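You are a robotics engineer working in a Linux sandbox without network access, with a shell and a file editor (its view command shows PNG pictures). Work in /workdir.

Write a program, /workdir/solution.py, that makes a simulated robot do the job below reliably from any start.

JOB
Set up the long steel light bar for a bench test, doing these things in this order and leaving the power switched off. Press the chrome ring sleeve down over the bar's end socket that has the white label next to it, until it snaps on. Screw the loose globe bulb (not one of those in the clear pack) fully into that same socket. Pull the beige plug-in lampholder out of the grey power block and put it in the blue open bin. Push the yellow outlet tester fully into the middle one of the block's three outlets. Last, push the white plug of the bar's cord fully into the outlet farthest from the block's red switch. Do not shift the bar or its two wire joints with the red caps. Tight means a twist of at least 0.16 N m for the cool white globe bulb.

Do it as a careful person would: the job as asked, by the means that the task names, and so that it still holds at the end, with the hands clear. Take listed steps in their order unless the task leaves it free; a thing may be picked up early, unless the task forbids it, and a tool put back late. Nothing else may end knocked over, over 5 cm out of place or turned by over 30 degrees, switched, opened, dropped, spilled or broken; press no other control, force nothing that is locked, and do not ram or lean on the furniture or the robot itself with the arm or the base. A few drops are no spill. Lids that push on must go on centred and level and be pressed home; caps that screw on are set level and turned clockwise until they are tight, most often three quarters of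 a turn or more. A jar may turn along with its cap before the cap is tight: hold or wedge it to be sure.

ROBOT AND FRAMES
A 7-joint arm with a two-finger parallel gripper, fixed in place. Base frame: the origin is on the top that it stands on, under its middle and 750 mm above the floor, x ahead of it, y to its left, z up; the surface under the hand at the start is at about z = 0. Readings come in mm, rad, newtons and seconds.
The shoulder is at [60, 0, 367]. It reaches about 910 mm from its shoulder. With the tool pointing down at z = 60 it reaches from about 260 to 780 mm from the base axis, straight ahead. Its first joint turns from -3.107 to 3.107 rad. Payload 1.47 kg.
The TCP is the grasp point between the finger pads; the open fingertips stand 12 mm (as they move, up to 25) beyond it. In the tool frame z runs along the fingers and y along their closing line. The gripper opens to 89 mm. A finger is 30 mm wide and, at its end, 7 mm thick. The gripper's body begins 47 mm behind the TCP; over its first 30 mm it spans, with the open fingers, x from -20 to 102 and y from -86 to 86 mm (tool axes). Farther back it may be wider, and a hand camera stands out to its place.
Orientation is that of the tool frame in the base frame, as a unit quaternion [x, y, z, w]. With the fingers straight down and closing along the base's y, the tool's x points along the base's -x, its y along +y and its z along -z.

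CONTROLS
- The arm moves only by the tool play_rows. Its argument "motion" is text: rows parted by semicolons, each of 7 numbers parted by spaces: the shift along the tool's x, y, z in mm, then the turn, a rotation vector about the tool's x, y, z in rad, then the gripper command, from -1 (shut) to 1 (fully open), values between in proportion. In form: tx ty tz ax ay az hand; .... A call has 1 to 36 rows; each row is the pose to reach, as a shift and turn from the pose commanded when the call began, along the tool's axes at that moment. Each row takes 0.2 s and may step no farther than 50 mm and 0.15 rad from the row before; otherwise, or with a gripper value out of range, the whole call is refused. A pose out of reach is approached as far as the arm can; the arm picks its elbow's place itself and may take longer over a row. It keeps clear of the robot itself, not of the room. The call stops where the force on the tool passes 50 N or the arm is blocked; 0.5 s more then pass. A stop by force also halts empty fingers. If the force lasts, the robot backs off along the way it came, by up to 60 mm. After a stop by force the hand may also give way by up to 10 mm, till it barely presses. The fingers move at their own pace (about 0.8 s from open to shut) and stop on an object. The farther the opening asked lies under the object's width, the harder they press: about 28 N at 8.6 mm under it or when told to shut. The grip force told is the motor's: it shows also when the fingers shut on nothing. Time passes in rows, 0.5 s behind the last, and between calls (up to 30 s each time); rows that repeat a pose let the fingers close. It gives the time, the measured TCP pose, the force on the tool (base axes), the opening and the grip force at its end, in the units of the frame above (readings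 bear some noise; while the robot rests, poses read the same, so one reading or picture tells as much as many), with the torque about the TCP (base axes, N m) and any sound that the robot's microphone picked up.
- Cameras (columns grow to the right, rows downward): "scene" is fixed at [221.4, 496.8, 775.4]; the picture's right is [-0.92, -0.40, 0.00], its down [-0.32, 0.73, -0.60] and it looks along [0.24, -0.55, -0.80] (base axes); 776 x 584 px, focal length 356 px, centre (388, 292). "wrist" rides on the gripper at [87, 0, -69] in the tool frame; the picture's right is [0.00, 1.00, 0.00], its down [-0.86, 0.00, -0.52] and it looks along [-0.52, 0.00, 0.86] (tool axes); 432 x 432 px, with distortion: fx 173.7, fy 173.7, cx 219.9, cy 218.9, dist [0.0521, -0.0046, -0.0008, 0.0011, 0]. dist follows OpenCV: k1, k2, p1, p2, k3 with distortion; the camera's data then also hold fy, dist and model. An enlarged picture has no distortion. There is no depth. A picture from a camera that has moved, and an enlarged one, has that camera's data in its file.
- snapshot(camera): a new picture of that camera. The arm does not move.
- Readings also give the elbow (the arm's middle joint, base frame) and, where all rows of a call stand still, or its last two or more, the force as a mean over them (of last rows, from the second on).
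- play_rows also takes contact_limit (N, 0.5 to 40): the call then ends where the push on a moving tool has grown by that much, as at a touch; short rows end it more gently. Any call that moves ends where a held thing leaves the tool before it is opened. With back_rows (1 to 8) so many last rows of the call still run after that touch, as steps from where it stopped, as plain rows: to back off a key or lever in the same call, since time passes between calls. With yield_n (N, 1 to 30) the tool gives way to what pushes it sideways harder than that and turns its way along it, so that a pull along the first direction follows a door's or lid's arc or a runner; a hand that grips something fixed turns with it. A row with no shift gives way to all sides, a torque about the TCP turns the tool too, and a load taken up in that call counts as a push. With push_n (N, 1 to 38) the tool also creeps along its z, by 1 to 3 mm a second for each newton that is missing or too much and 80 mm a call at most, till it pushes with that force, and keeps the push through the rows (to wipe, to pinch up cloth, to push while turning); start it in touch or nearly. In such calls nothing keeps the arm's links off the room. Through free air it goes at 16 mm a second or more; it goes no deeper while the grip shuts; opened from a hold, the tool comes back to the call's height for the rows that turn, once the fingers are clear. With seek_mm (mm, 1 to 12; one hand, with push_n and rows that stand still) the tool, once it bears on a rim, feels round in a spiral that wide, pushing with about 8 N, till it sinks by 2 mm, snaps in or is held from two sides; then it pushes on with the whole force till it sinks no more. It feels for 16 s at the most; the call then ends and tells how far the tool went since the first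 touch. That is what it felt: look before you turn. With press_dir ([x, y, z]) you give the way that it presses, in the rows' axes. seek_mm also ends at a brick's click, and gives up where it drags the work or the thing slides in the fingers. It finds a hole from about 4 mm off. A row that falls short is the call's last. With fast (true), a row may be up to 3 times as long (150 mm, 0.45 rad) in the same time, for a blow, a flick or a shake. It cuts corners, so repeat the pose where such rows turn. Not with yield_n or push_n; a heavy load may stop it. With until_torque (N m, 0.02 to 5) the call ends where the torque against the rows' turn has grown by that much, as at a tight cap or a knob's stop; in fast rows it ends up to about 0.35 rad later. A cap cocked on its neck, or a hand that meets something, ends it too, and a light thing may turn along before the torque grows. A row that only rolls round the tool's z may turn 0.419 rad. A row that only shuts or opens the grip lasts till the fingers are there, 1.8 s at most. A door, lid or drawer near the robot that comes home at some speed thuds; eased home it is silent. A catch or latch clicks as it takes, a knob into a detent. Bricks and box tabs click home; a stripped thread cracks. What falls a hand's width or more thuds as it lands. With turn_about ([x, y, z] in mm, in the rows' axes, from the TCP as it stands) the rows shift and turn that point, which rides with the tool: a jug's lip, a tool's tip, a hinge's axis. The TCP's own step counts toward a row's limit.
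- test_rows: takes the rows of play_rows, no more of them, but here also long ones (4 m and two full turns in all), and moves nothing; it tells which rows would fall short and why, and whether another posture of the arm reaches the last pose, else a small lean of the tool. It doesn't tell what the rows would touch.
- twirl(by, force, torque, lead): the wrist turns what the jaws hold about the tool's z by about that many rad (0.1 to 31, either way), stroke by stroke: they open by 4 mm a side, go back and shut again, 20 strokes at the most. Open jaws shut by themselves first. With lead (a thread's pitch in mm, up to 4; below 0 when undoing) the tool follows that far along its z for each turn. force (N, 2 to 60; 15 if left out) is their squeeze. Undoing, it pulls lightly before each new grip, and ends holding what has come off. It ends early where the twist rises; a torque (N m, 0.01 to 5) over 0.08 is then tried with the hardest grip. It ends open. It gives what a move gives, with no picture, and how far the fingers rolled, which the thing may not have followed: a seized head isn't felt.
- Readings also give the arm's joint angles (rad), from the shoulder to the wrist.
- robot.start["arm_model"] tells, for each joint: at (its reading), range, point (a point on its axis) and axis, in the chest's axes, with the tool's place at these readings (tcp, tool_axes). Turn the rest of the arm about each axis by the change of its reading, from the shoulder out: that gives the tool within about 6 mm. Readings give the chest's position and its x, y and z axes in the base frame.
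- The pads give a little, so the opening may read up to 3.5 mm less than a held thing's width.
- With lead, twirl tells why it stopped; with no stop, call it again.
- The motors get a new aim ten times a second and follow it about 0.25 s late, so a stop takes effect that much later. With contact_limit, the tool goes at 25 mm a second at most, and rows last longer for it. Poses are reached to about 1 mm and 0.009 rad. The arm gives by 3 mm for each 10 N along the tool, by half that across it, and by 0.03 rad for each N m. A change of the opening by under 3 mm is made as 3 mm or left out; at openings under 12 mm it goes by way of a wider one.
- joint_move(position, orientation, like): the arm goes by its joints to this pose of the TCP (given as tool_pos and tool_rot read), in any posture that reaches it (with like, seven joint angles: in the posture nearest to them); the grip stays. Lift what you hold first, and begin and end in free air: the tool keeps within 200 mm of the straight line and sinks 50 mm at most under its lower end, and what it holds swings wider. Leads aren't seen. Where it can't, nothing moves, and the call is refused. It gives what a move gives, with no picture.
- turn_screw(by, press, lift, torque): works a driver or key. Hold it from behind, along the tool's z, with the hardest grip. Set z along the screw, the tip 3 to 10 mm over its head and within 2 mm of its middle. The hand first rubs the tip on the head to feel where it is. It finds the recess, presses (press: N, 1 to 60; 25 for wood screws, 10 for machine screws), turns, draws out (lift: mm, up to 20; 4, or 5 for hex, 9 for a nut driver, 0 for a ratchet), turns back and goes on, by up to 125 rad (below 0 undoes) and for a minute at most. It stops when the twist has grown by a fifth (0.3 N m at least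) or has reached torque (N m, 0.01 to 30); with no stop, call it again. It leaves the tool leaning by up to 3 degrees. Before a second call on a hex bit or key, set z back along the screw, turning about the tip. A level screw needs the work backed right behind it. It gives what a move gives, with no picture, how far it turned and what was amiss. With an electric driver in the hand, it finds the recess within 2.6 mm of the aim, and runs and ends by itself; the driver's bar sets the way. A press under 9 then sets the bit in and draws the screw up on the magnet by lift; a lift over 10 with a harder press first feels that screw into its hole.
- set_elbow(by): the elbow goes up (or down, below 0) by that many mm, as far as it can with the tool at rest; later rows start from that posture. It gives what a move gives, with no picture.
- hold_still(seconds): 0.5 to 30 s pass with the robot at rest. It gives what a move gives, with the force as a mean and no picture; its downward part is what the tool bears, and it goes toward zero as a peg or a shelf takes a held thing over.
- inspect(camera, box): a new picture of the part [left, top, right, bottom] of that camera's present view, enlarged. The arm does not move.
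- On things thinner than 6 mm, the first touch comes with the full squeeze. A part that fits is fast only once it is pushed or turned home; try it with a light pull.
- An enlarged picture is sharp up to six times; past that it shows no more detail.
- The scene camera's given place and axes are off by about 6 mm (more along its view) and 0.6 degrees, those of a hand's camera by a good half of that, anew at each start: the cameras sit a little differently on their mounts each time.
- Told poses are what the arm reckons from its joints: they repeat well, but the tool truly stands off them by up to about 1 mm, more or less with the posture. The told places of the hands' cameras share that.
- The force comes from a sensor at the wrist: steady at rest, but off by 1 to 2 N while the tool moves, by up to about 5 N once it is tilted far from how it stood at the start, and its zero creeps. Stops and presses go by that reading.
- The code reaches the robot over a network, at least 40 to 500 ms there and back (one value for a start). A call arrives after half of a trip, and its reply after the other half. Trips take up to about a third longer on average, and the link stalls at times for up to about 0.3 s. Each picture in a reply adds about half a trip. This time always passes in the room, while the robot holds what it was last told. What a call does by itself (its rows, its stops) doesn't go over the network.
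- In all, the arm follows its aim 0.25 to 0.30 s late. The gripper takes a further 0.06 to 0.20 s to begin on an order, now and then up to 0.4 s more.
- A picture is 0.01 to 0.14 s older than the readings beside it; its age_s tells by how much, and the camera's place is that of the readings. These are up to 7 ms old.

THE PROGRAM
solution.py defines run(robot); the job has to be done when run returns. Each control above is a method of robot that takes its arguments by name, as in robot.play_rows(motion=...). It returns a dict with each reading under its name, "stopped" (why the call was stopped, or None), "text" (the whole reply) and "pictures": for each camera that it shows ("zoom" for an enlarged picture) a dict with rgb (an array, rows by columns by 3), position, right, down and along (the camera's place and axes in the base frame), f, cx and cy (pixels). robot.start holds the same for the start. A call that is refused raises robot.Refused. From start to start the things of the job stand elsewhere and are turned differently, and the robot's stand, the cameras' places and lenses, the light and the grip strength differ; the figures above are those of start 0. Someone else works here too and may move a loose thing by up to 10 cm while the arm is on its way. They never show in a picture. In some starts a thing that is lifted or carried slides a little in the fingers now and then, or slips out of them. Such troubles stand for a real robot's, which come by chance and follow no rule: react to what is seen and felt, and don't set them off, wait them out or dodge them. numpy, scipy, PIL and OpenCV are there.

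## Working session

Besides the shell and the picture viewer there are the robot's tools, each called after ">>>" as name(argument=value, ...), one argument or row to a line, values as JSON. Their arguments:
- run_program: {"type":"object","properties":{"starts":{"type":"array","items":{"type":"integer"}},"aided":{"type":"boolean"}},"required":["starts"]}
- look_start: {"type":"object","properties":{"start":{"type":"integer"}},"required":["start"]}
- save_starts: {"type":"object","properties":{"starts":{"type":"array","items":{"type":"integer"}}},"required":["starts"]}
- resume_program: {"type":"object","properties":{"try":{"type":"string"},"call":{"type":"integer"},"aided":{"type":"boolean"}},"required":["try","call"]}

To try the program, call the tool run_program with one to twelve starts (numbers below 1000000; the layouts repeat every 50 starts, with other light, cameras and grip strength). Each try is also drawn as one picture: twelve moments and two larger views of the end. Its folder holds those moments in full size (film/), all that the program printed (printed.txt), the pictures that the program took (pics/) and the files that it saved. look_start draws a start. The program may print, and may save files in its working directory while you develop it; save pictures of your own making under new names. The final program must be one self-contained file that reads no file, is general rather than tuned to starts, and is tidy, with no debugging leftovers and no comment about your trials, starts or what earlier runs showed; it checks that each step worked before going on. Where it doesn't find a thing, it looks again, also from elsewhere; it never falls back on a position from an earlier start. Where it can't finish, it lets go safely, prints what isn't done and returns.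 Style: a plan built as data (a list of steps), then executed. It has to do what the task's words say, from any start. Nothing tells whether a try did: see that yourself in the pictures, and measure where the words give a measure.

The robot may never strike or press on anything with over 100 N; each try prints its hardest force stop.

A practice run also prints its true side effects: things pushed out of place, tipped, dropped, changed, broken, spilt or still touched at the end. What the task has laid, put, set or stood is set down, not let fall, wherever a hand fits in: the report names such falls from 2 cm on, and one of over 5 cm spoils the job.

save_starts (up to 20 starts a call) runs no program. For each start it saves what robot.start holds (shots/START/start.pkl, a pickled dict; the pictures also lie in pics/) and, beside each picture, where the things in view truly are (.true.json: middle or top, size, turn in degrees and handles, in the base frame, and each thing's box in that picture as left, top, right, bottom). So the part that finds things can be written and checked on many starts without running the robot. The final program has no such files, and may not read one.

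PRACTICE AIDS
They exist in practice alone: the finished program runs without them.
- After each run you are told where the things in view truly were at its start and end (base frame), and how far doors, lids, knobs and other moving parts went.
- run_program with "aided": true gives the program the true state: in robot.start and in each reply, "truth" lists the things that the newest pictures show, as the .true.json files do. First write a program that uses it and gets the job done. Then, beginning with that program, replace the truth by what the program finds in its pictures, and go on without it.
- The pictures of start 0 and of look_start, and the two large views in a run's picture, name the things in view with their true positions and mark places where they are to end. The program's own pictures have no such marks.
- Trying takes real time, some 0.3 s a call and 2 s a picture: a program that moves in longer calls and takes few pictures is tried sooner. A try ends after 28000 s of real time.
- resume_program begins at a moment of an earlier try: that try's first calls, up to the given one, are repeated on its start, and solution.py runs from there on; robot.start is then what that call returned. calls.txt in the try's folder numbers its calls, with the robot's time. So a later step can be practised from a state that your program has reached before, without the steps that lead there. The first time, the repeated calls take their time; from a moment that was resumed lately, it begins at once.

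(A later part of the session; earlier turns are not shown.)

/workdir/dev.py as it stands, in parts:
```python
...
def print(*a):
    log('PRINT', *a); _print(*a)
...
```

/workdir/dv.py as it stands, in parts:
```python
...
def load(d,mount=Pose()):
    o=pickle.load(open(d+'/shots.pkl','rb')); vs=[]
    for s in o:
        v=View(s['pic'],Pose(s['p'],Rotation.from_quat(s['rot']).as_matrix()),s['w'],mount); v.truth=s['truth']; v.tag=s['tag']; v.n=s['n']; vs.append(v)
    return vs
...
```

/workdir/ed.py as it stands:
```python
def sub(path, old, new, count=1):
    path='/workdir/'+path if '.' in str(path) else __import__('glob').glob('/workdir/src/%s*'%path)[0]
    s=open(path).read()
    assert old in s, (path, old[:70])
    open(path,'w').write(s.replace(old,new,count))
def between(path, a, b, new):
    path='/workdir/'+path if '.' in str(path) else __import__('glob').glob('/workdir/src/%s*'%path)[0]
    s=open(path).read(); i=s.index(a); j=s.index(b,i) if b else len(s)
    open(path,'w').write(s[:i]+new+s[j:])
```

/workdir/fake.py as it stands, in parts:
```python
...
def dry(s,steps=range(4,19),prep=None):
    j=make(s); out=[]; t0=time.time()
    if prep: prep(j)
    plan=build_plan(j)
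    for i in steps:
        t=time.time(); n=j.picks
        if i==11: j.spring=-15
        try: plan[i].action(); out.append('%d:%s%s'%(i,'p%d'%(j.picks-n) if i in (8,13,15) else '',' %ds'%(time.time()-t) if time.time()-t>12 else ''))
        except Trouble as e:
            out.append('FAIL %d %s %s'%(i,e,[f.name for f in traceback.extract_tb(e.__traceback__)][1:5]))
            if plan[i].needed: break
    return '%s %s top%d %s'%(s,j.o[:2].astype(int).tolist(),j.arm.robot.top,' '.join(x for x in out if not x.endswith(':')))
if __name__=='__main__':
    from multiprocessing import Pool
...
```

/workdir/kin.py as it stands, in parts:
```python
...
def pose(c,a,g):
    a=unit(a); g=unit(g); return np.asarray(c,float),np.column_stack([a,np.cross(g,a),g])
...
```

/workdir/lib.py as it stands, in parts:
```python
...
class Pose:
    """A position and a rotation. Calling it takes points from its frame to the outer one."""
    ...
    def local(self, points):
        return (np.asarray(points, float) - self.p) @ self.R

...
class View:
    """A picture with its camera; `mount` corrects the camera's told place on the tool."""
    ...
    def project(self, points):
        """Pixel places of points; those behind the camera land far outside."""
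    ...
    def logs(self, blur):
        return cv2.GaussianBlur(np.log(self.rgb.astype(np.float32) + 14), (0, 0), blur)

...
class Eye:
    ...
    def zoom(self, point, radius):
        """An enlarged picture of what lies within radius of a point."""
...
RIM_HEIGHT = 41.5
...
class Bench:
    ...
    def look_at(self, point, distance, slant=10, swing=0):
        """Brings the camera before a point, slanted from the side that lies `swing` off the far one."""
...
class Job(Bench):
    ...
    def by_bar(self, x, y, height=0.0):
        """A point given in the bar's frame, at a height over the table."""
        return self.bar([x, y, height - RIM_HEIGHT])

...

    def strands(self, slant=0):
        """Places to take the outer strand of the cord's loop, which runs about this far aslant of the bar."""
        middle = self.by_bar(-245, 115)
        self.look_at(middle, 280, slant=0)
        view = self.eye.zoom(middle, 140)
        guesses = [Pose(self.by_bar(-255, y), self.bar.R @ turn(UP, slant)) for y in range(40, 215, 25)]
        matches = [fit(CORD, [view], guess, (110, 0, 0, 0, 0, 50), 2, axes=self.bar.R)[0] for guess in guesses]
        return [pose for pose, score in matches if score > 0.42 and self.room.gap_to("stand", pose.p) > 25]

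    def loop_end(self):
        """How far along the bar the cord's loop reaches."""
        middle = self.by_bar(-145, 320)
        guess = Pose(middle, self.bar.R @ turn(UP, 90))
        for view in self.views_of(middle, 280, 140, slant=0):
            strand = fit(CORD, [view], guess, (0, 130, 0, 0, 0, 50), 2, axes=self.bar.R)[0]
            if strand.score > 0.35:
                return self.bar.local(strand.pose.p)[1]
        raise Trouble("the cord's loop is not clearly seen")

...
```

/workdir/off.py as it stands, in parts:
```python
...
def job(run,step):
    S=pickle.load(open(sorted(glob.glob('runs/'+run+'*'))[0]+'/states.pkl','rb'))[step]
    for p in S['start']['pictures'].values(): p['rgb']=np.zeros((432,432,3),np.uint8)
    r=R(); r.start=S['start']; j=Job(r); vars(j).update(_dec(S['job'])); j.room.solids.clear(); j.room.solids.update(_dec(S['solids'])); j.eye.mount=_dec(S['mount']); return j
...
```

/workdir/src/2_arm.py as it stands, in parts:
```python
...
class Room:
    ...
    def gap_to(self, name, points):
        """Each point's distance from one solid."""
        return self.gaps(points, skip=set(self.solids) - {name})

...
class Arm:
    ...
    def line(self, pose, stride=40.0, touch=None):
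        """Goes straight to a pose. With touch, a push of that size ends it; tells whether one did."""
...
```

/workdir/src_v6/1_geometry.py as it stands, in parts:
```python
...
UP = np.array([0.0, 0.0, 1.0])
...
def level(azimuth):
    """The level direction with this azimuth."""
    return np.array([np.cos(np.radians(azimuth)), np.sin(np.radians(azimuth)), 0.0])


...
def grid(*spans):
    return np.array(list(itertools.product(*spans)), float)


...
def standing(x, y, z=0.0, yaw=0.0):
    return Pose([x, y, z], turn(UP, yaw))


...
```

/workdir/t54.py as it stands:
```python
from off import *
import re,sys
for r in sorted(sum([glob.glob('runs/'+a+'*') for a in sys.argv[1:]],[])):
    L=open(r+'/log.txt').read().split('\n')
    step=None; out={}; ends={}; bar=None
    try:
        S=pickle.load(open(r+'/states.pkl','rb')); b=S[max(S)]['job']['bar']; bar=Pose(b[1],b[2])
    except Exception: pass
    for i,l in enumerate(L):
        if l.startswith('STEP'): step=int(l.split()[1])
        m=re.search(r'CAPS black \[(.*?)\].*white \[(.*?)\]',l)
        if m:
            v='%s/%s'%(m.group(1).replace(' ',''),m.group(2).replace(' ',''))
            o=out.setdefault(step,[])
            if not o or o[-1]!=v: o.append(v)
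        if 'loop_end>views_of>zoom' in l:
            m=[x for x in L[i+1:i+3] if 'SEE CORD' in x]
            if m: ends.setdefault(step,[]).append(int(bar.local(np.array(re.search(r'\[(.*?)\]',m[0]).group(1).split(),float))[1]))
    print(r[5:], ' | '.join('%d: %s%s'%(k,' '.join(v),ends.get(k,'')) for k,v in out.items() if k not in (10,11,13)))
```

```bash
cd /workdir; cat t59.py; sed -n 1,200p src/3_eye.py; cat dev.py | head -130
```

```text
# all strand candidates in pay_out / ease: score, place, and brightness contrast across the strand
from off import *
import sys,cv2
def contrast(v,pose):
    g=v.logs(0.8).mean(axis=2)
    P=pose(grid((-9,0,9),np.arange(-20,21,5),(3,))); px=v.project(P).astype(np.float32)
    b=cv2.remap(g,px[None],None,cv2.INTER_LINEAR).reshape(3,-1); c=cv2.remap(v.clear,px[None],None,cv2.INTER_LINEAR).reshape(3,-1)
    return np.median(b[1]-np.maximum(b[0],b[2])), c[1].mean()
rows=[]
for r in sorted(sum([glob.glob('runs/'+a+'*') for a in sys.argv[1:]],[])):
    S=pickle.load(open(r+'/states.pkl','rb')); b=S[max(S)]['job']['bar']; bar=Pose(b[1],b[2])
    for i,s in enumerate(pickle.load(open(r+'/shots.pkl','rb'))):
        if 'strands' not in s['tag']: continue
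        v=View(s['pic'],Pose(s['p'],Rotation.from_quat(s['rot']).as_matrix()),s['w'],Pose(*s['mount']))
        for n,p,R,sc in s['fits']:
            if sc>0.36: rows.append((sc,*contrast(v,Pose(p,R)),*bar.local(p)[:2],r[5:],i))
A=np.array([r[:5] for r in rows]); print(len(A))
print(np.histogram(A[A[:,0]>0.42,1],np.arange(-0.4,1.7,0.1))[0])
print(np.histogram(A[A[:,0]<=0.42,1],np.arange(-0.4,1.7,0.1))[0])
for r in rows:
    if r[0]>0.42 and r[1]<0.3: print('%.2f c %.2f clear %.2f at %.0f,%.0f %s:%d'%r)


# ---------------------------------------------------------------- outlines
# A part of an outline takes camera places (n, 3) in the thing's frame and gives
# edge points (n, m, 3), the edges' directions there and which of them count.

def drawn(points, directions):
    def part(eyes):
        shape = (len(eyes), len(points), 3)
        return np.broadcast_to(points, shape), np.broadcast_to(directions, shape), np.ones(shape[:2], bool)
    return part


def segment(a, b, count):
    points = np.linspace(a, b, 2 * count + 1)[1::2]
    return drawn(points, np.tile(unit(np.subtract(b, a)), (count, 1)))


def ring(centre, radius, count):
    outward = np.array([level(angle) for angle in np.arange(count) * 360 / count])
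    return drawn(centre + radius * outward, np.cross(UP, outward))


def rectangle(centre, half_x, half_y, count, corner=0.0):
    """The four sides of a level rectangle, short of its rounded corners."""
    x, y = half_x - corner, half_y - corner
    return [segment(np.add(centre, a), np.add(centre, b), count) for side in (1, -1) for a, b in (
        ((side * half_x, -y, 0), (side * half_x, y, 0)), ((-x, side * half_y, 0), (x, side * half_y, 0)))]


def ball(radius, count):
    angles = (np.arange(count) * 2 * np.pi / count)[:, None]

    def part(eyes):
        distance = np.maximum(norm(eyes, axis=1), 1.1 * radius)[:, None, None]
        toward = eyes[:, None] / distance
        u = unit(np.cross(toward, [0.1, 1, 0]))
        outward = u * np.cos(angles) + np.cross(toward, u) * np.sin(angles)
        near = radius / distance
        points = radius * (near * toward + np.sqrt(1 - near ** 2) * outward)
        return points, np.cross(toward, outward), np.ones(points.shape[:2], bool)
    return part


def brick(low, high, rounding, spacing):
    """The silhouette of a box with rounded edges; a rod is a box that is all rounding."""
    low, high = np.add(low, rounding), np.subtract(high, rounding)
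    points, directions, faces = [], [], []
    for axis in np.nonzero(high - low > 1)[0]:
        others = np.eye(3)[[axis - 1, axis - 2]]
        for signs in grid((1, -1), (1, -1)):
            normals = others * signs[:, None]
            count = max(1, round((high - low)[axis] / spacing))
            for place in np.linspace(low[axis], high[axis], 2 * count + 1)[1::2]:
                point = np.where(normals.sum(axis=0) > 0, high, low)
                point[axis] = place
                points.append(point), directions.append(np.eye(3)[axis]), faces.append(normals)
    points, directions, faces = np.array(points), np.array(directions), np.array(faces)

    def part(eyes):
        sight = eyes[:, None] - points
        outward = unit(np.cross(sight, directions))
        outward *= np.sign((outward * faces.sum(axis=1)).sum(axis=2, keepdims=True))
        grazed = (sight * faces[:, 0]).sum(axis=2) * (sight * faces[:, 1]).sum(axis=2) < 0
        return points + rounding * outward, np.broadcast_to(directions, sight.shape), grazed
    return part


class Outline:
    """The edges that a thing shows. `core` is a box inside it that hides what lies behind."""

    def __init__(self, parts, size, core=None, tinted=False):
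        self.parts, self.size, self.core, self.tinted = parts, size, core, tinted

    def seen_from(self, eyes):
        points, directions, shown = (np.concatenate(arrays, axis=1)
                                     for arrays in zip(*(part(eyes) for part in self.parts)))
        if self.core is not None:
            sight = eyes[:, None] - points + 1e-6
            a, b = ((np.array(corner) - points) / sight for corner in self.core)
            shown = shown & (np.maximum(np.minimum(a, b).max(axis=2), 0) > np.maximum(a, b).min(axis=2))
        return points, directions, shown


# ---------------------------------------------------------------- pictures

class View:
    """A picture with its camera; `mount` corrects the camera's told place on the tool."""

    def __init__(self, picture, tool, width, mount):
        self.rgb, self.tool, self.width = picture["rgb"], tool, width
        axes = np.column_stack([picture["right"], picture["down"], picture["along"]])
        self.told = tool.inverse() @ Pose(picture["position"], axes)
        self.focal = np.array([picture["f"], picture.get("fy", picture["f"])])
        self.centre = np.array([picture["cx"], picture["cy"]]) - 0.5
        self.distortion = np.array(picture.get("dist", np.zeros(5)), float)
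        self.set_mount(mount)
        self.clear = self.clear_of_hand()
        self.fields = {}

    def set_mount(self, mount):
        self.camera = self.tool @ mount @ self.told

    def project(self, points):
        """Pixel places of points; those behind the camera land far outside."""
        local = self.camera.local(points)
        depth = np.maximum(local[..., 2], 1e-3)
        x, y = np.clip(local[..., 0] / depth, -2, 2), np.clip(local[..., 1] / depth, -2, 2)
        k1, k2, p1, p2, _ = self.distortion
        r = x * x + y * y
        gain = 1 + k1 * r + k2 * r * r
        return self.centre + self.focal * np.stack([x * gain + 2 * p1 * x * y + p2 * (r + 2 * x * x),
                                                    y * gain + 2 * p2 * x * y + p1 * (r + 2 * y * y)], axis=-1)

    def clear_of_hand(self):
        """1 where the picture shows the room, 0 where the gripper is in the way."""
        clear = np.ones(self.rgb.shape[:2], np.float32)
        half, tip = self.width / 2, tip_length(self.width)
        pieces = [grid((-30, 28), (-62, 62), (-70, -46))]
        for side in 1, -1:
            pieces.append(grid((-16, 16), side * (half + np.array([-1, 13])), (tip + 1.5, tip - 40)))
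            pieces.append(np.vstack([grid((-17, 17), side * (half + np.array([2, 26])), (tip - 32, tip - 55)),
                                     grid((-17, 17), side * np.array([20, half + 45]), (-60,))]))
        for piece in pieces:
            cv2.fillConvexPoly(clear, cv2.convexHull(self.project(self.tool(piece)).astype(np.int32)), 0)
        return clear

    def logs(self, blur):
        return cv2.GaussianBlur(np.log(self.rgb.astype(np.float32) + 14), (0, 0), blur)

    def edges(self, tinted, spread):
        """How clearly an edge runs through each pixel, as a vector at twice the edge's angle."""
        if (tinted, spread) not in self.fields:
            if spread:
                field = cv2.GaussianBlur(self.edges(tinted, 0), (0, 0), spread) * np.hypot(1, spread / 1.5)
                field[..., 2] = self.clear
            else:
                blur = 0.8 if self.distortion.any() else 1.3
                logs = self.logs(blur)
                if tinted:
                    logs = logs - 0.85 * logs.mean(axis=2, keepdims=True)
                dy, dx = np.gradient(logs, axis=(0, 1))
                xx, yy, xy = (dx * dx).sum(axis=2), (dy * dy).sum(axis=2), (dx * dy).sum(axis=2)
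                scale = cv2.dilate(xx + yy, np.ones((5, 5))) + 5 * np.median(xx + yy) + 1e-6
                field = np.dstack([(yy - xx) / scale, -2 * xy / scale, np.ones_like(xx)]) * self.clear[..., None]
            self.fields[tinted, spread] = field.astype(np.float32)
        return self.fields[tinted, spread]

    def agreement(self, outline, places, rotations, slack):
        """For each of some poses: the edge strength along the outline, its length in view and in all."""
        eyes = np.einsum("nji,nj->ni", rotations, self.camera.p - places)
        points, directions, shown = outline.seen_from(eyes)
        turned = rotations.transpose(0, 2, 1)
        points = points @ turned + places[:, None]
        pixels = self.project(points)
        dx, dy = np.moveaxis(unit(self.project(points + 0.1 * directions @ turned) - pixels), 2, 0)
        spread = slack * self.focal[0] / np.median(norm(eyes, axis=1))
        field = self.edges(outline.tinted, 0 if spread < 0.6 else 2 ** (round(2 * np.log2(spread)) / 2))
        field = cv2.remap(field, pixels.astype(np.float32), None, cv2.INTER_LINEAR)
        weight = shown * field[..., 2]
        strength = field[..., 0] * (dx * dx - dy * dy) + field[..., 1] * 2 * dx * dy
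        return (strength * weight).sum(axis=1), weight.sum(axis=1), shown.sum(axis=1)

    def from_above(self, image, centre, span, pitch):
        """An image of this view laid out on a level square round centre, and each cell's place."""
        steps = np.arange(-span, span + pitch, pitch)
        places = centre + np.dstack(np.meshgrid(steps, steps, [0.0], indexing="ij"))
        return cv2.remap(image, self.project(places).astype(np.float32), None, cv2.INTER_LINEAR), places

    def coloured(self, colour):
        """1 where the picture has a colour."""
        logs = self.logs(0.7)
        tints = np.dstack([logs[..., 0] - logs[..., 1], logs[..., 1] - logs[..., 2]])
        tints -= np.clip(np.median(tints, axis=(0, 1)), -0.1, 0.1)
        return np.all((tints > colour.low) & (tints < colour.high), axis=2) * self.clear

    def shows(self, colour, points):
        """Whether most of these points have a colour within 2 mm of them."""
        size = 2 * int(2 * self.focal[0] / norm(self.camera.p - points[0])) + 3
        near = cv2.dilate(self.coloured(colour), np.ones((size, size)))
        return cv2.remap(near, self.project(points[None]).astype(np.float32), None, cv2.INTER_LINEAR).mean() > 0.6

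    def share_within(self, colour, points):
        """Which share of the picture's pixels of a colour lies within the outline round these points."""
        cells = self.coloured(colour)
        inside = cv2.fillConvexPoly(np.zeros_like(cells), cv2.convexHull(self.project(points).astype(np.int32)), 1)
        return (cells * inside).sum() / max(cells.sum(), 1)

    def warmth(self, points):
        """The median of log(green / blue) at these points."""
        logs = cv2.remap(self.logs(0.7), self.project(points[None]).astype(np.float32), None, cv2.INTER_LINEAR)[0]
        return np.median(logs[:, 1] - logs[:, 2])

    def patch_points(self, colour, centre, span):
        """The points of each patch of a colour at centre's height, largest first."""
        pitch = span / 200
        cells, places = self.from_above(self.coloured(colour), centre, span, pitch)
        labels, count = ndimage.label(ndimage.binary_dilation(cells > 0.5, iterations=int(colour.gap / pitch) + 1))
        labels[cells <= 0.5] = 0
        areas = np.bincount(labels.ravel(), minlength=count + 1)[1:] * pitch ** 2


# ================================================================ development only
import pickle as _pickle, time as _time, traceback as _tb, base64 as _b64, zlib as _zlib
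np.set_printoptions(precision=1, suppress=True, linewidth=220)
_LOG = open('log.txt', 'w'); _SHOTS = []; _T0 = _time.process_time(); _print = print
SCENE = True; RESUME = None; FIRST = 0; LAST = 99; _STATES = {}
def log(*a):
    _LOG.write(' '.join(str(x) for x in a) + '\n'); _LOG.flush()
def print(*a):
    log('PRINT', *a); _print(*a)
def _caller():
    return '>'.join(f.name for f in _tb.extract_stack()[:-2] if f.name not in ('<module>', 'run', '_run', 'call', 'play', 'wrap', '<lambda>', 'view_of', 'carry_out', '_carry', '_fs2', '_sh2') and 'solution' in f.filename)[-70:]
class Recorder:
    def __init__(s, robot):
        s._r = robot; s.start = robot.start; s.Refused = robot.Refused; s.n = 0; s.last = robot.start; s.truth = None
    def __getattr__(s, name):
        def call(**kw):
            s.n += 1
            try: r = getattr(s._r, name)(**kw)
            except s.Refused as e:
                log('#%d' % s.n, name, 'REFUSED', e, _caller(), kw.get('like')); raise
            known = ('time', 'tool_', 'contact_force', 'moment', 'gripper_w', 'finger_f', 'joint angles', 'elbow', 'joints allow', 'chest', 'truth', 'mean force', 'stops so far', 'picture', 'zoom', 'wrist')
            extra = [l[:150] for l in r['text'].split('\n') if l and not l.startswith(known)]
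            if name in ('inspect', 'snapshot'):
                pic = list(r['pictures'].values())[-1]; s.truth = r.get('truth')
                _SHOTS.append(dict(n=s.n, tag=_caller(), pic=pic, p=s.last['tool_pos'], rot=s.last['tool_rot'], w=s.last['gripper_width'], truth=r.get('truth'), fits=[], mount=(_JOB[0].eye.mount.p, _JOB[0].eye.mount.R)))
                log('#%d' % s.n, 'pic', len(_SHOTS) - 1, _caller())
                caps = [(t['name'][:5], t['centre'][:2]) for t in r.get('truth') or [] if ('splice' in t['name'] or 'vanity' in t['name']) and 'centre' in t]
                ref = dict(white=(-67, 630), black=(-54.5, 656), vanit=(17, 664))
                if caps and _JOB[0].bar is not None and _STATES and max(_STATES) >= 9: log('   CAPS', *sorted('%s %s' % (n, (np.array(c) - (_JOB[0].block.p[:2] / 5).round() * 5 - ref[n]).astype(int).tolist()) for n, c in caps))
            elif 'tool_pos' in r:
                s.last = r
                log('#%d' % s.n, name[:5], _caller(), 't%.0f' % r['time'], np.array(r['tool_pos']), 'F', np.array(r['contact_force']), 'M', r['moment'], 'w', r['gripper_width'], 'q', np.round(r['joint angles'], 2).tolist(), extra or '')
            else: log('#%d' % s.n, name, r['text'])
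            return r
        return call
_NAMES = dict(SLEEVE='chrome socket sleeve', BULB='cool white globe bulb', LAMPHOLDER='plug-in lampholder', BIN='parts bin', TESTER='outlet tester', PLUG='extension cord plug', SOCKET='fourth lampholder', OUTLETS='middle bench outlet', BAR='fourth lampholder')
def _oname(o):
    for k, v in globals().items():
        if k.isupper() and (v is o or getattr(v, 'outline', None) is o): return k
def _report(name, m):
    if m.pose is None: return log('   SEE', name, 'none')
    _SHOTS[-1]['fits'].append((name, m.pose.p, m.pose.R, m.score))
    t = [(x['centre'], x.get('yaw'), x.get('tilt')) for x in _JOB[0].arm.robot.truth or [] if x['name'] == _NAMES.get(name) and 'centre' in x]
    log('   SEE', name, '%.2f' % m.score, m.pose.p, 'yaw %.0f' % m.pose.yaw, 'up', np.round(m.pose.R[2], 2).tolist(), 'TRUE %s' % t if t else '')
_fit = fit; _search = search; _JOB = [None]
def fit(outline, *a, **k):
    r = _fit(outline, *a, **k)
    if not _tb.extract_stack()[-2].name.startswith(('search', '<listcomp>', '<genexpr>')): _report(_oname(outline), r[0])
    return r
def search(thing, *a, **k):
    t = _time.process_time(); r = _search(thing, *a, **k)
    for m in r[:2] or [Match(None, 0)]: _report(_oname(thing.outline), m)
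    if _time.process_time() - t > 3: log('   slow search %.0f' % (_time.process_time() - t))
    return r
_choose = Arm.choose
def _ch(self, options, *a, **k):
    t = _time.process_time()
    try: return _choose(self, options, *a, **k)
    finally:
        if _time.process_time() - t > 3: log('   slow choose %.0f' % (_time.process_time() - t), len(options))
Arm.choose = _ch
def _enc(v):
    if isinstance(v, Pose): return ('Pose', v.p, v.R)
    if isinstance(v, dict): return {k: _enc(x) for k, x in v.items()}
    if type(v) in (tuple, list): return type(v)(_enc(x) for x in v)
    return v
def _dec(v):
    if isinstance(v, tuple) and len(v) == 3 and isinstance(v[0], str) and v[0] == 'Pose': return Pose(v[1], v[2])
    if isinstance(v, dict): return {k: _dec(x) for k, x in v.items()}
    if type(v) in (tuple, list): return type(v)(_dec(x) for x in v)
    return v
_carry = carry_out; _Job = Job; _plan = build_plan
def carry_out(job, step):
    i = [s.title for s in _plan(job)].index(step.title)
    if not FIRST <= i <= LAST: return True
    rec = job.arm.robot
    st = {k: v for k, v in rec.start.items() if k not in ('truth', 'pictures')}
    st['pictures'] = {k: {**p, 'rgb': None} for k, p in rec.start['pictures'].items()}
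    _STATES[i] = dict(n=rec.n, start=st, job=_enc({k: v for k, v in vars(job).items() if k not in ('arm', 'eye', 'room', 'load', 'hold', 'held', 'seeming')}), solids=_enc(job.room.solids), mount=_enc(job.eye.mount), opening=job.arm.opening)
    log('STEP', i, step.title, 'after call', rec.n)
    r = _carry(job, step)
    if i == 6: log('NOTE screwed %.1f' % job.screwed)
    return r
def Job(robot):
    if RESUME:
        S = _pickle.loads(_zlib.decompress(_b64.b64decode(RESUME))); now = robot.start
        for p in S['start']['pictures'].values(): p['rgb'] = np.zeros((432, 432, 3), np.uint8)
        robot.start = S['start']; robot.n = S['n']
    job = _JOB[0] = _Job(robot)
    if RESUME:
        vars(job).update(_dec(S['job'])); job.room.solids.update(_dec(S['solids'])); job.eye.mount = _dec(S['mount']); job.arm.opening = S['opening']; job.arm.take(now); job.arm.aim = job.arm.pose
        for k in set(job.room.solids) - set(S['solids']): job.room.remove(k)
    return job
_run = run
def run(robot):
    try: _run(Recorder(robot))
    except Exception: print(_tb.format_exc())
    finally:
        log('CPU', _time.process_time() - _T0); _pickle.dump(_SHOTS, open('shots.pkl', 'wb')); _pickle.dump(_STATES, open('states.pkl', 'wb'))
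_fs = Bench.follow_slide
_OFF = dict(sleeve=(0, 0, -11), bulb=(0, 0, -11.5), tester=(-1.5, 0, 0), plug=(0, 0, 0), lampholder=(0, 0, -28))
def _fs2(self):
    h = self.held; name = self.load.name
    try: _fs(self)
    finally:
        tool = self.arm.pose; t = [x for x in self.arm.robot.truth or [] if x['name'] == _NAMES[name.upper()] and 'centre' in x]
        log('   HELD', name, 'world error of new held', t and np.array(t[0]['centre']) - tool(self.held(_OFF[name])), 'tilt', t and t[0].get('tilt'), 'SLID %s deg %.1f' % (tool.R @ (self.held.p - h.p), self.held.angle_to(h)) if h is not self.held else '')
Bench.follow_slide = _fs2
_cs = _Job.cap_shifts
def _cs2(self):
    r = _cs(self); log('NOTE caps seen', r.ravel()); return r
_Job.cap_shifts = _cs2
_sa = search_anyhow
def search_anyhow(thing, *a):
    t = _time.process_time(); m = _sa(thing, *a); log('   ANYHOW %.0f s' % (_time.process_time() - t)); _report('TESTER', m); return m
```

```bash
cd /workdir; cat > t63.py <<'E'
# collect all 'strands' views
from off import *
import sys
V=[]
for r in sorted(glob.glob('runs/0[89]*')+glob.glob('runs/1*')):
    try: S=pickle.load(open(r+'/states.pkl','rb')); sh=pickle.load(open(r+'/shots.pkl','rb'))
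    except Exception: continue
    if not S: continue
    b=S[max(S)]['job']['bar']
    if b is None: continue
    for i,s in enumerate(sh):
        if 'strands' in s['tag']: V.append(dict(s,run=r[5:],i=i,bar=(b[1],b[2])))
print(len(V), len({v['run'] for v in V}))
from collections import Counter
print(Counter(v['run'][:3] for v in V)); print(Counter(v['tag'] for v in V))
pickle.dump(V,open('strandviews.pkl','wb'))
E
python t63.py; ls runs/102_start39/pics | tail -30; ls runs/102_start39
```

```text
148 24
Counter({'095': 63, '098': 44, '097': 39, '094': 2})
Counter({'pay_out>strands>zoom': 103, 'ease_cord>strands>zoom': 45})
625_zoom.json
625_zoom.png
637_zoom.json
637_zoom.png
645_zoom.json
645_zoom.png
647_zoom.json
647_zoom.png
660_zoom.json
660_zoom.png
663_zoom.json
663_zoom.png
668_zoom.json
668_zoom.png
670_zoom.json
670_zoom.png
684_zoom.json
684_zoom.png
690_zoom.json
690_zoom.png
692_zoom.json
692_zoom.png
705_zoom.json
705_zoom.png
755_zoom.json
755_zoom.png
757_zoom.json
757_zoom.png
760_zoom.json
760_zoom.png
calls.txt
film
film.png
pics
printed.txt
solution.py
```

```bash
cd /workdir; cat > t64.py <<'E'
from off import *
import sys,cv2
V=pickle.load(open('strandviews.pkl','rb'))
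def view(s): return View(s['pic'],Pose(s['p'],Rotation.from_quat(s['rot']).as_matrix()),s['w'],Pose(*s['mount']))
def top(s):
    v=view(s); bar=Pose(*s['bar'])
    xs,ys=np.arange(-400,-90,1.),np.arange(280,-40,-1.)
    P=bar(np.dstack([*np.meshgrid(xs,ys),np.full((len(ys),len(xs)),3-RIM_HEIGHT)]))
    px=v.project(P).astype(np.float32)
    im=cv2.remap(v.rgb,px,None,cv2.INTER_LINEAR); c=cv2.remap(v.clear,px,None,cv2.INTER_LINEAR)
    im=(255*(im/255.)**0.7).astype(np.uint8); im[c<0.5]=im[c<0.5]//2+np.array([40,0,0],np.uint8)
    return np.ascontiguousarray(im),bar,v
def mark(im,bar,pose,col):
    a,b=bar.local(pose([(0,-10,0),(0,10,0)])); cv2.line(im,(int(a[0]+400),int(280-a[1])),(int(b[0]+400),int(280-b[1])),col,1)
if __name__=='__main__':
    idx=eval(sys.argv[1]); T=[]
    for k in idx:
        s=V[k]; im,bar,v=top(s)
        for n,p,R,sc in s['fits']:
            if sc>0.42: mark(im,bar,Pose(p,R),(255,0,0))
        cv2.putText(im,'%d %s %s'%(k,s['run'],s['tag'][:4]),(2,12),0,0.4,(255,255,0),1); T.append(im)
    while len(T)%5: T.append(T[0]*0)
    cv2.imwrite('v/s.png',np.vstack([np.hstack(T[i:i+5]) for i in range(0,len(T),5)])[...,::-1])
E
python t64.py "range(2,148,8)"
```

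```text
(no output)
```

View /workdir/v/s.png

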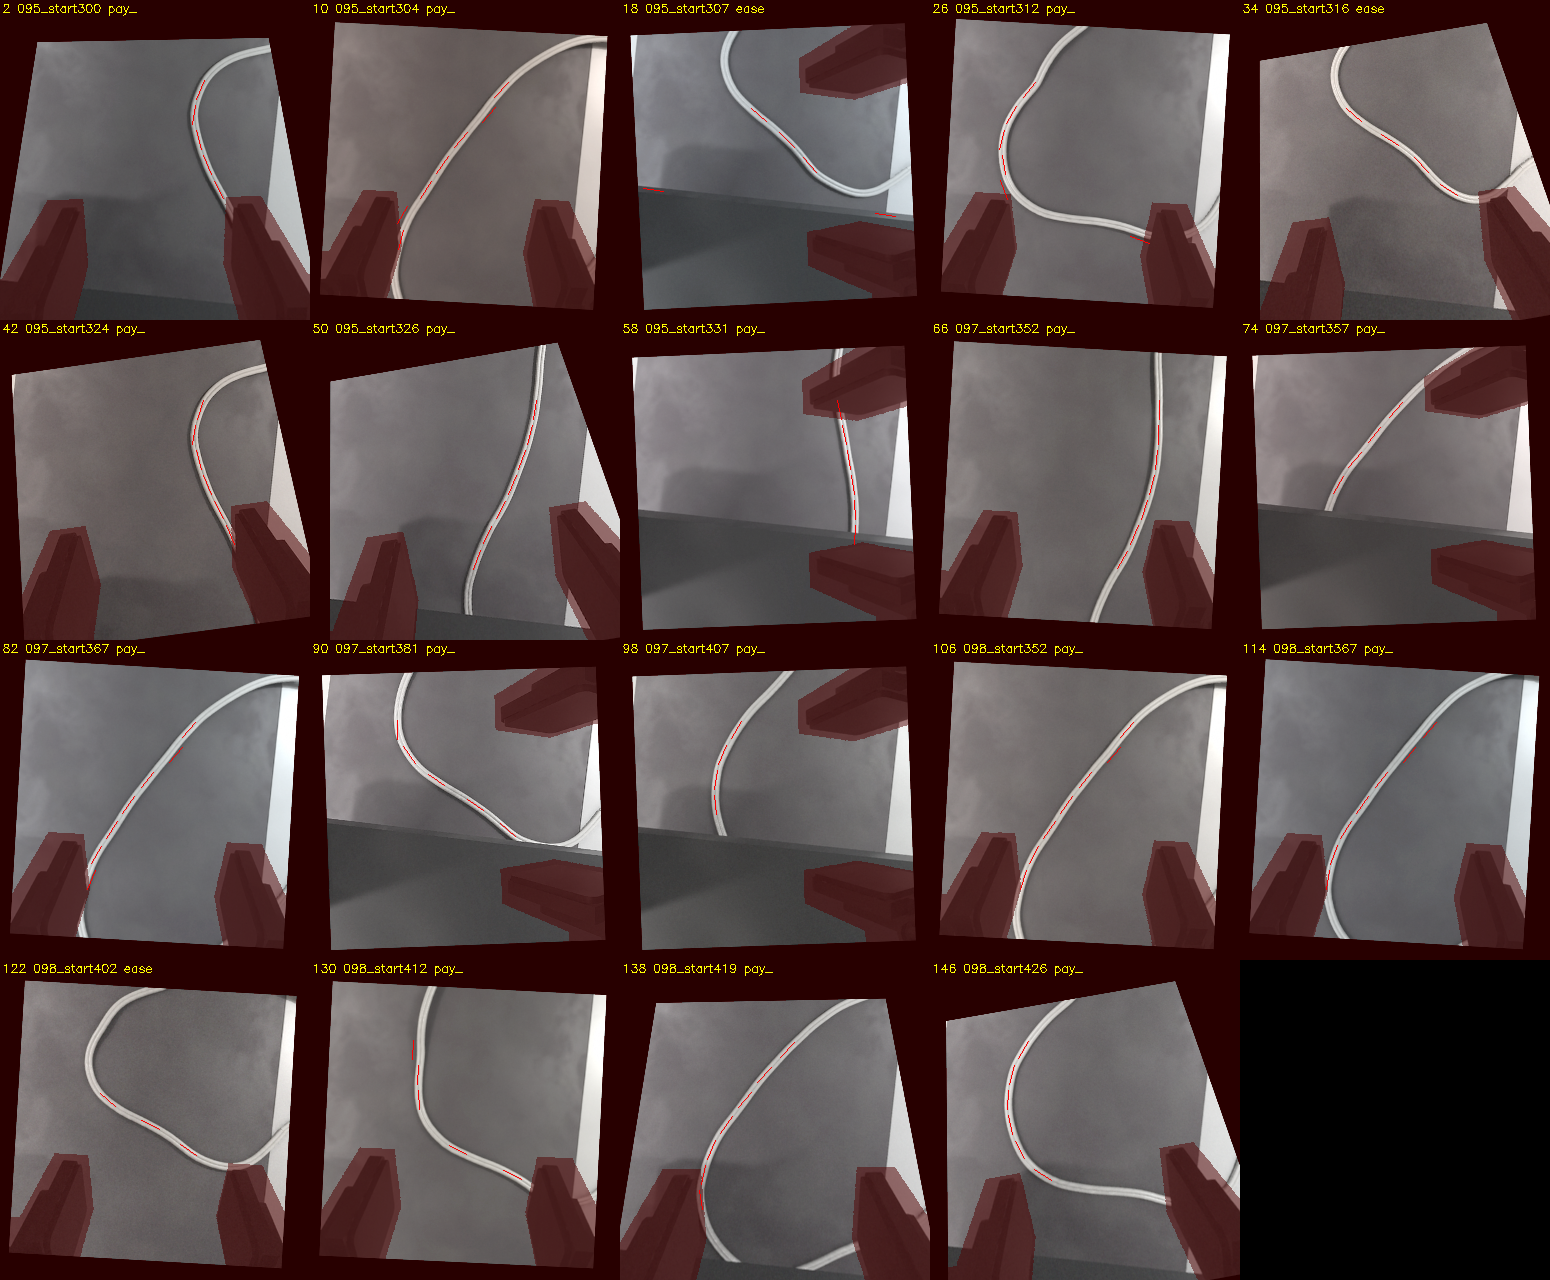

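```bash
cd /workdir; sed -n 200,314p src/3_eye.py; python t54.py 098 | cut -c1-260; python t54.py 095 | cut -c1-260
```

```text
        areas = np.bincount(labels.ravel(), minlength=count + 1)[1:] * pitch ** 2
        return [places[labels == i + 1] for i in np.argsort(-areas) if colour.least < areas[i] < colour.most]

    def patches(self, colour, centre, span):
        """The middles of those patches."""
        return [points.mean(axis=0) for points in self.patch_points(colour, centre, span)]


Match = namedtuple("Match", "pose score")


def scores_of(outline, views, places, rotations, slack):
    scores = []
    for first in range(0, len(places), 2000):
        batch = slice(first, first + 2000)
        strength, seen, whole = np.sum([view.agreement(outline, places[batch], rotations[batch], slack)
                                        for view in views], axis=0)
        scores.append(strength / np.maximum(seen, 0.6 * whole / len(views) + 1e-6))
    return np.concatenate(scores)


def fit(outline, views, guess, reach, step, finest=0.1, axes=np.eye(3), keep=4, pivot=np.zeros(3)):
    """The poses near a guess at which an outline lies best on the pictures' edges, best first.

    reach gives how far to search along and about the three axes, which meet in the thing's
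    point `pivot`. The search starts with poses `step` apart and narrows down on the `keep` best.
    """
    scale = np.repeat([1, np.radians(1) * outline.size], 3)
    reach = np.array(reach, float) * scale
    free = reach > 0
    offsets = grid(*(np.arange(-np.ceil(r / step), np.ceil(r / step) + 1) * step for r in reach))
    around = grid(*((-1, 0, 1) if f else (0,) for f in free))
    around = around[np.count_nonzero(around, axis=1) <= 3]

    def rated(offsets):
        rotations = Rotation.from_rotvec(offsets[:, 3:] @ axes.T / outline.size).as_matrix() @ guess.R
        places = guess(pivot) + offsets[:, :3] @ axes.T - rotations @ pivot
        return scores_of(outline, views, places, rotations, max(0.55 * step, 0.2)), places, rotations

    scores, leaders = rated(offsets)[0], []
    while len(leaders) < keep and scores.max() > -np.inf:
        leaders.append(offsets[scores.argmax()])
        scores[np.abs(offsets - leaders[-1]).max(axis=1) < 2.5 * step] = -np.inf
    leaders = np.array(leaders)
    while step > finest:
        step /= 2
        for _ in range(6):
            offsets = leaders[:, None] + step * around
            best = rated(offsets.reshape(-1, 6))[0].reshape(len(leaders), -1).argmax(axis=1)
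            leaders = offsets[np.arange(len(leaders)), best]
            if not around[best].any():
                break
    scores, places, rotations = rated(leaders)
    return [Match(Pose(places[i], rotations[i]), scores[i]) for i in np.argsort(-scores)]


def best_of(matches):
    return max(matches, key=lambda match: match.score, default=Match(None, 0.0))


class Eye:
    """The hand camera."""

    def __init__(self, arm):
        self.arm, self.mount = arm, Pose()
        self.lens = self.view_of(arm.robot.start, "wrist")

    def view_of(self, reply, name):
        return View(reply["pictures"][name], self.arm.pose, self.arm.width, self.mount)

    def wide(self):
        return self.view_of(self.arm.robot.snapshot(camera="wrist"), "wrist")

    def zoom(self, point, radius):
        """An enlarged picture of what lies within radius of a point."""
        self.lens.tool = self.arm.pose
        self.lens.set_mount(self.mount)
        size = self.lens.rgb.shape[0]
        middle = self.lens.project(point)
        half = np.clip(self.lens.focal[0] * radius / max(self.lens.camera.local(point)[2], 1), 36, size / 2)
        u, v = np.clip(middle, half, size - half)
        box = [int(u - half), int(v - half), int(u + half), int(v + half)]
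        return self.view_of(self.arm.robot.inspect(camera="wrist", box=box), "zoom")

    def pose_to_see(self, point, distance, azimuth, slant=0.0):
        """The tool pose from which the camera looks at a point, slanted from azimuth's side."""
        told = self.lens.told
        inward = np.degrees(np.arctan2(-told.R[0, 2], told.R[2, 2]))
        R = pointing_down(azimuth, inward - slant)
        return Pose(point - R @ told([0, 0, distance]), R)


def calibrate(outline, views, poses, height):
    """The camera's mount, and the place of a flat thing at this height, that make all views agree.

    poses tells where the thing seems to be in each view.
    """
    marks = outline.seen_from(1000 * UP[None])[0][0]
    seen = [view.project(pose(marks)) for view, pose in zip(views, poses)]
    pivot = Pose(views[0].told.p)

    def unpack(x):
        mount = pivot @ Pose(x[:3], Rotation.from_rotvec(x[3:6], degrees=True).as_matrix()) @ pivot.inverse()
        return mount, standing(*x[6:])

    def misses(x):
        mount, pose = unpack(x)
        out = [x[:3] / 4, x[3:6] / 0.5, [(x[8] - height) / 0.5]]
        for view, pixels in zip(views, seen):
            view.set_mount(mount)
            millimetres = norm(view.camera.p - pose.p) / view.focal[0]
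            out.append((view.project(pose(marks)) - pixels).ravel() * millimetres / np.sqrt(len(marks)) / 0.15)
        return np.concatenate(out)

    return unpack(optimize.least_squares(misses, np.r_[np.zeros(6), poses[0].p, poses[0].yaw]).x)
098_start352 9: 1,1/0,0 | 12: 1,5/2,5 2,6/2,5 2,6/2,7[232, 306, 350] | 14: 1,3/2,7 1,3/2,9 0,1/2,13 0,3/2,15[231, 327, 359, 355] | 16: -1,-3/-1,11 -3,-3/-1,9 -3,-3/0,8 -3,-3/0,7 | 17: -3,-3/0,7
098_start367 9: 1,1/0,0 | 12: 2,5/2,4[230, 311, 362] | 14: 2,5/2,4 2,4/3,8 2,2/4,12[243, 341, 380] | 16: 1,-2/2,9 0,-2/0,7 0,-2/1,5 | 17: 0,-2/1,5
098_start402 9: 1,1/0,0 | 12: 2,5/3,5 2,5/2,6[232, 306, 351] | 14: 2,5/2,6 2,4/3,10 3,3/4,14[236, 337, 375] | 16: 1,-1/2,11 1,-1/1,9 | 17: 1,-1/1,9
098_start404 9: 1,1/0,0 | 12: 3,6/4,5 4,7/4,6[234, 319, 367] | 14: 4,7/4,6 3,5/5,11 4,2/5,13[253, 356, 371] | 16: 0,-5/1,7 | 17: 0,-5/1,7
098_start412 9: 1,1/0,0 | 12: 1,4/2,4 2,6/2,5[230, 316, 370] | 14: 2,6/2,5 2,6/3,9 2,4/4,14[267, 347, 374] | 16: 0,-3/0,8 | 17: 0,-3/0,8
098_start417 9: 0,1/0,1 | 12: 1,5/1,4 1,7/1,5[230, 311, 356] | 14: 1,7/1,5 1,6/2,9 1,2/2,14 0,3/1,16[236, 327, 361, 352] | 16: -4,-5/-3,9 | 17: -4,-5/-3,9
098_start419 9: 0,1/0,0 | 12: 0,3/2,3[225, 317, 359] | 14: 0,3/2,3 0,3/2,8 1,2/3,13[246, 320, 410] | 16: 1,2/3,14 1,2/2,13 0,2/3,9 0,2/2,5 | 17: 0,2/2,5
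098_start426 9: 0,1/0,1 | 16: -1,-1/1,10 -2,-3/-1,7 | 17: -2,-3/-1,7
095_start300 9: 1,1/0,0 | 12: 0,0/1,0[227, 327, 366] | 14: 0,0/1,0 1,0/4,9 1,-1/4,10[258, 346, 430] | 16: 1,-2/4,11 1,-2/2,9 0,-2/3,5 | 17: 0,-2/3,5
095_start304 9: 1,1/0,0 | 12: 2,4/2,4 3,6/2,5[232, 322, 357] | 14: 2,3/2,6 2,3/3,9 3,2/4,17 2,2/2,17[233, 317, 355, 354] | 16: -3,-7/-3,7 | 17: -3,-7/-3,7
095_start307 9: 1,1/0,0 | 12: 1,4/2,3[234, 305, 345] | 14: 1,4/2,3 1,4/2,6 2,3/4,12 2,3/4,14[260, 304, 354, 414] | 16: 2,2/4,14 | 17: 2,2/4,14
095_start310 9: 1,1/0,0 | 16: 1,-5/1,8 | 17: 1,-5/1,8
095_start312 9: 2,1/0,0 | 12: 2,2/3,2 2,3/3,2 2,3/3,5[234, 322, 362] | 14: 2,2/3,5 2,2/4,9 3,0/4,12 3,0/5,14[241, 309, 354, 344] | 16: 0,-5/1,10 -3,-9/0,3 | 17: -3,-9/0,3
095_start316 9: 1,1/0,0 | 12: 4,5/4,4 4,7/4,5[229, 334] | 14: 4,7/4,5 4,6/4,6 4,6/5,10 4,3/6,14[243, 313, 343, 385] | 16: 4,-1/4,12 3,0/3,9 2,-1/3,4 | 17: 2,-1/3,4
095_start319 9: 1,1/0,0 | 12: 3,4/4,5 3,6/4,5[228, 318, 358] | 14: 3,6/4,6 3,6/4,10 3,3/5,13[246, 318, 404] | 16: 3,1/4,13 2,1/4,11 2,1/3,5 | 17: 2,1/3,5
095_start324 9: 1,1/0,0 | 12: 2,5/3,5 2,6/2,7[228, 332] | 14: 2,2/3,7 1,2/3,9 2,2/4,12 2,2/4,13[229, 306, 358, 421] | 16: 2,1/4,13 1,1/3,10 1,1/3,7 0,1/2,3 | 17: 0,1/2,3
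095_start326 9: 1,1/0,0 | 12: 3,4/4,4[230, 331, 361] | 14: 3,4/4,4 4,4/4,6 4,3/6,10 5,2/7,13[266, 311, 360, 436] | 16: 5,1/6,14 4,2/6,13 4,2/6,7 4,2/5,4 | 17: 4,2/5,4
095_start331 9: 0,1/0,1 | 12: 0,4/2,4[230, 296, 340] | 14: 0,4/2,4 0,4/2,7 0,4/3,12 1,3/3,15[251, 298, 349, 407] | 16: 1,3/3,15 1,4/2,14 | 17: 1,4/2,14
```

```bash
cd /workdir; python - <<'E'
from ed import *
sub(3,'''    def patch_points(self, colour''','''    def ridges(self, middles, directions):
        """By how much level strips like a cord, with these middles and directions, are brighter than both sides."""
        along, across = np.meshgrid(np.linspace(-14, 14, 8), (-8, -3, -1.5, 1.5, 3, 8))
        points = (middles[:, None] + along.reshape(-1, 1) * directions[:, None]
                  + across.reshape(-1, 1) * np.cross(UP, directions)[:, None])
        image = np.dstack([self.logs(0.8).mean(axis=2), self.clear])
        samples = cv2.remap(image, self.project(points).astype(np.float32), None, cv2.INTER_LINEAR)
        brightness, clear = samples.reshape(-1, *along.shape, 2).T
        excess = brightness[:, 1:-1].mean(axis=1) - brightness[:, [0, -1]].max(axis=1)
        return (excess * clear.min(axis=1)).mean(axis=0)

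    def patch_points(self, colour''')
between(6,'    def strands(self','    def loop_end','''    def strands(self):
        """Places along the outer strand of the cord's loop, each with its y along the cord."""
        middle, found = self.by_bar(-245, 115), []
        self.look_at(middle, 280, slant=0)
        view = self.eye.zoom(middle, 140)
        xs, slants = grid(range(-370, -140), range(-50, 66, 5)).T
        directions = np.array([level(self.bar.yaw + 90 + slant) for slant in slants])
        for y in range(40, 215, 25):
            middles = self.by_bar(0, y, 3) + xs[:, None] * self.bar.R[:, 0]
            scores = view.ridges(middles, directions)
            if scores.max() > 0.25:
                best = (scores * (xs < xs[scores > 0.25].min() + 15)).argmax()
                found.append(standing(*middles[best, :2], 0, self.bar.yaw + slants[best]))
        return [pose for pose in found if self.room.gap_to("stand", pose.p) > 25]

''')
E
./build.sh dev; grep -n "def grid" -A5 src/1_geometry.py; cat > t65.py <<'E'
from t64 import *
j=job('103',4)
def strands(s):
    v=view(s); j.bar=Pose(*s['bar']); j.look_at=lambda *a,**k:None; j.eye.zoom=lambda *a:v
    return j.strands()
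if __name__=='__main__':
    idx=eval(sys.argv[1]); T=[]
    for k in idx:
        s=V[k]; im,bar,v=top(s); t=time.time(); S=strands(s)
        for p in S: mark(im,bar,p,(255,0,0))
        sc=[v.ridges(p.p[None]+3*UP,p.R[None,:,1])[0] for p in S]
        print(k,'%.1fs'%(time.time()-t),np.array(sc),end=' | ')
        cv2.putText(im,'%d %s %s'%(k,s['run'],s['tag'][:4]),(2,12),0,0.4,(255,255,0),1); T.append(im)
    while len(T)%5: T.append(T[0]*0)
    cv2.imwrite('v/s.png',np.vstack([np.hstack(T[i:i+5]) for i in range(0,len(T),5)])[...,::-1])
E
python t65.py "range(2,148,8)"
```

```text
2162 solution.py
73:def grid(*spans):
74-    return np.array(list(itertools.product(*spans)), float)
75-
76-
77-class Pose:
78-    """A position and a rotation. Calling it takes points from its frame to the outer one."""
2 0.3s [0.53 0.72 0.73 0.67 0.64] | 10 0.2s [0.59 0.73 0.75 0.74 0.76 0.71] | 18 0.2s [0.65 0.7  0.76 0.72] | 26 0.2s [0.56 0.57 0.71 0.68 0.69 0.69] | 34 0.2s [0.75 0.77 0.8  0.72 0.67] | 42 0.2s [0.6  0.71 0.68 0.6  0.62] | 50 0.2s [0.66 0.65 0.68 0.61 0.59] | 58 0.2s [0.55 0.52 0.53] | 66 0.3s [0.74 0.7  0.69 0.66 0.6  0.57 0.68] | 74 0.2s [0.67 0.7  0.75] | 82 0.3s [0.53 0.71 0.76 0.75 0.76 0.71] | 90 0.2s [0.72 0.68 0.61] | 98 0.3s [0.68 0.68 0.69] | 106 0.2s [0.72 0.73 0.78 0.75 0.75 0.73] | 114 0.2s [0.53 0.68 0.73 0.75 0.77 0.76] | 122 0.3s [0.79 0.79 0.72 0.7  0.64] | 130 0.3s [0.76 0.79 0.78 0.72 0.74 0.8 ] | 138 0.2s [0.74 0.71 0.73 0.76 0.76] | 146 0.3s [0.73 0.7  0.69 0.68 0.67] | 
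```

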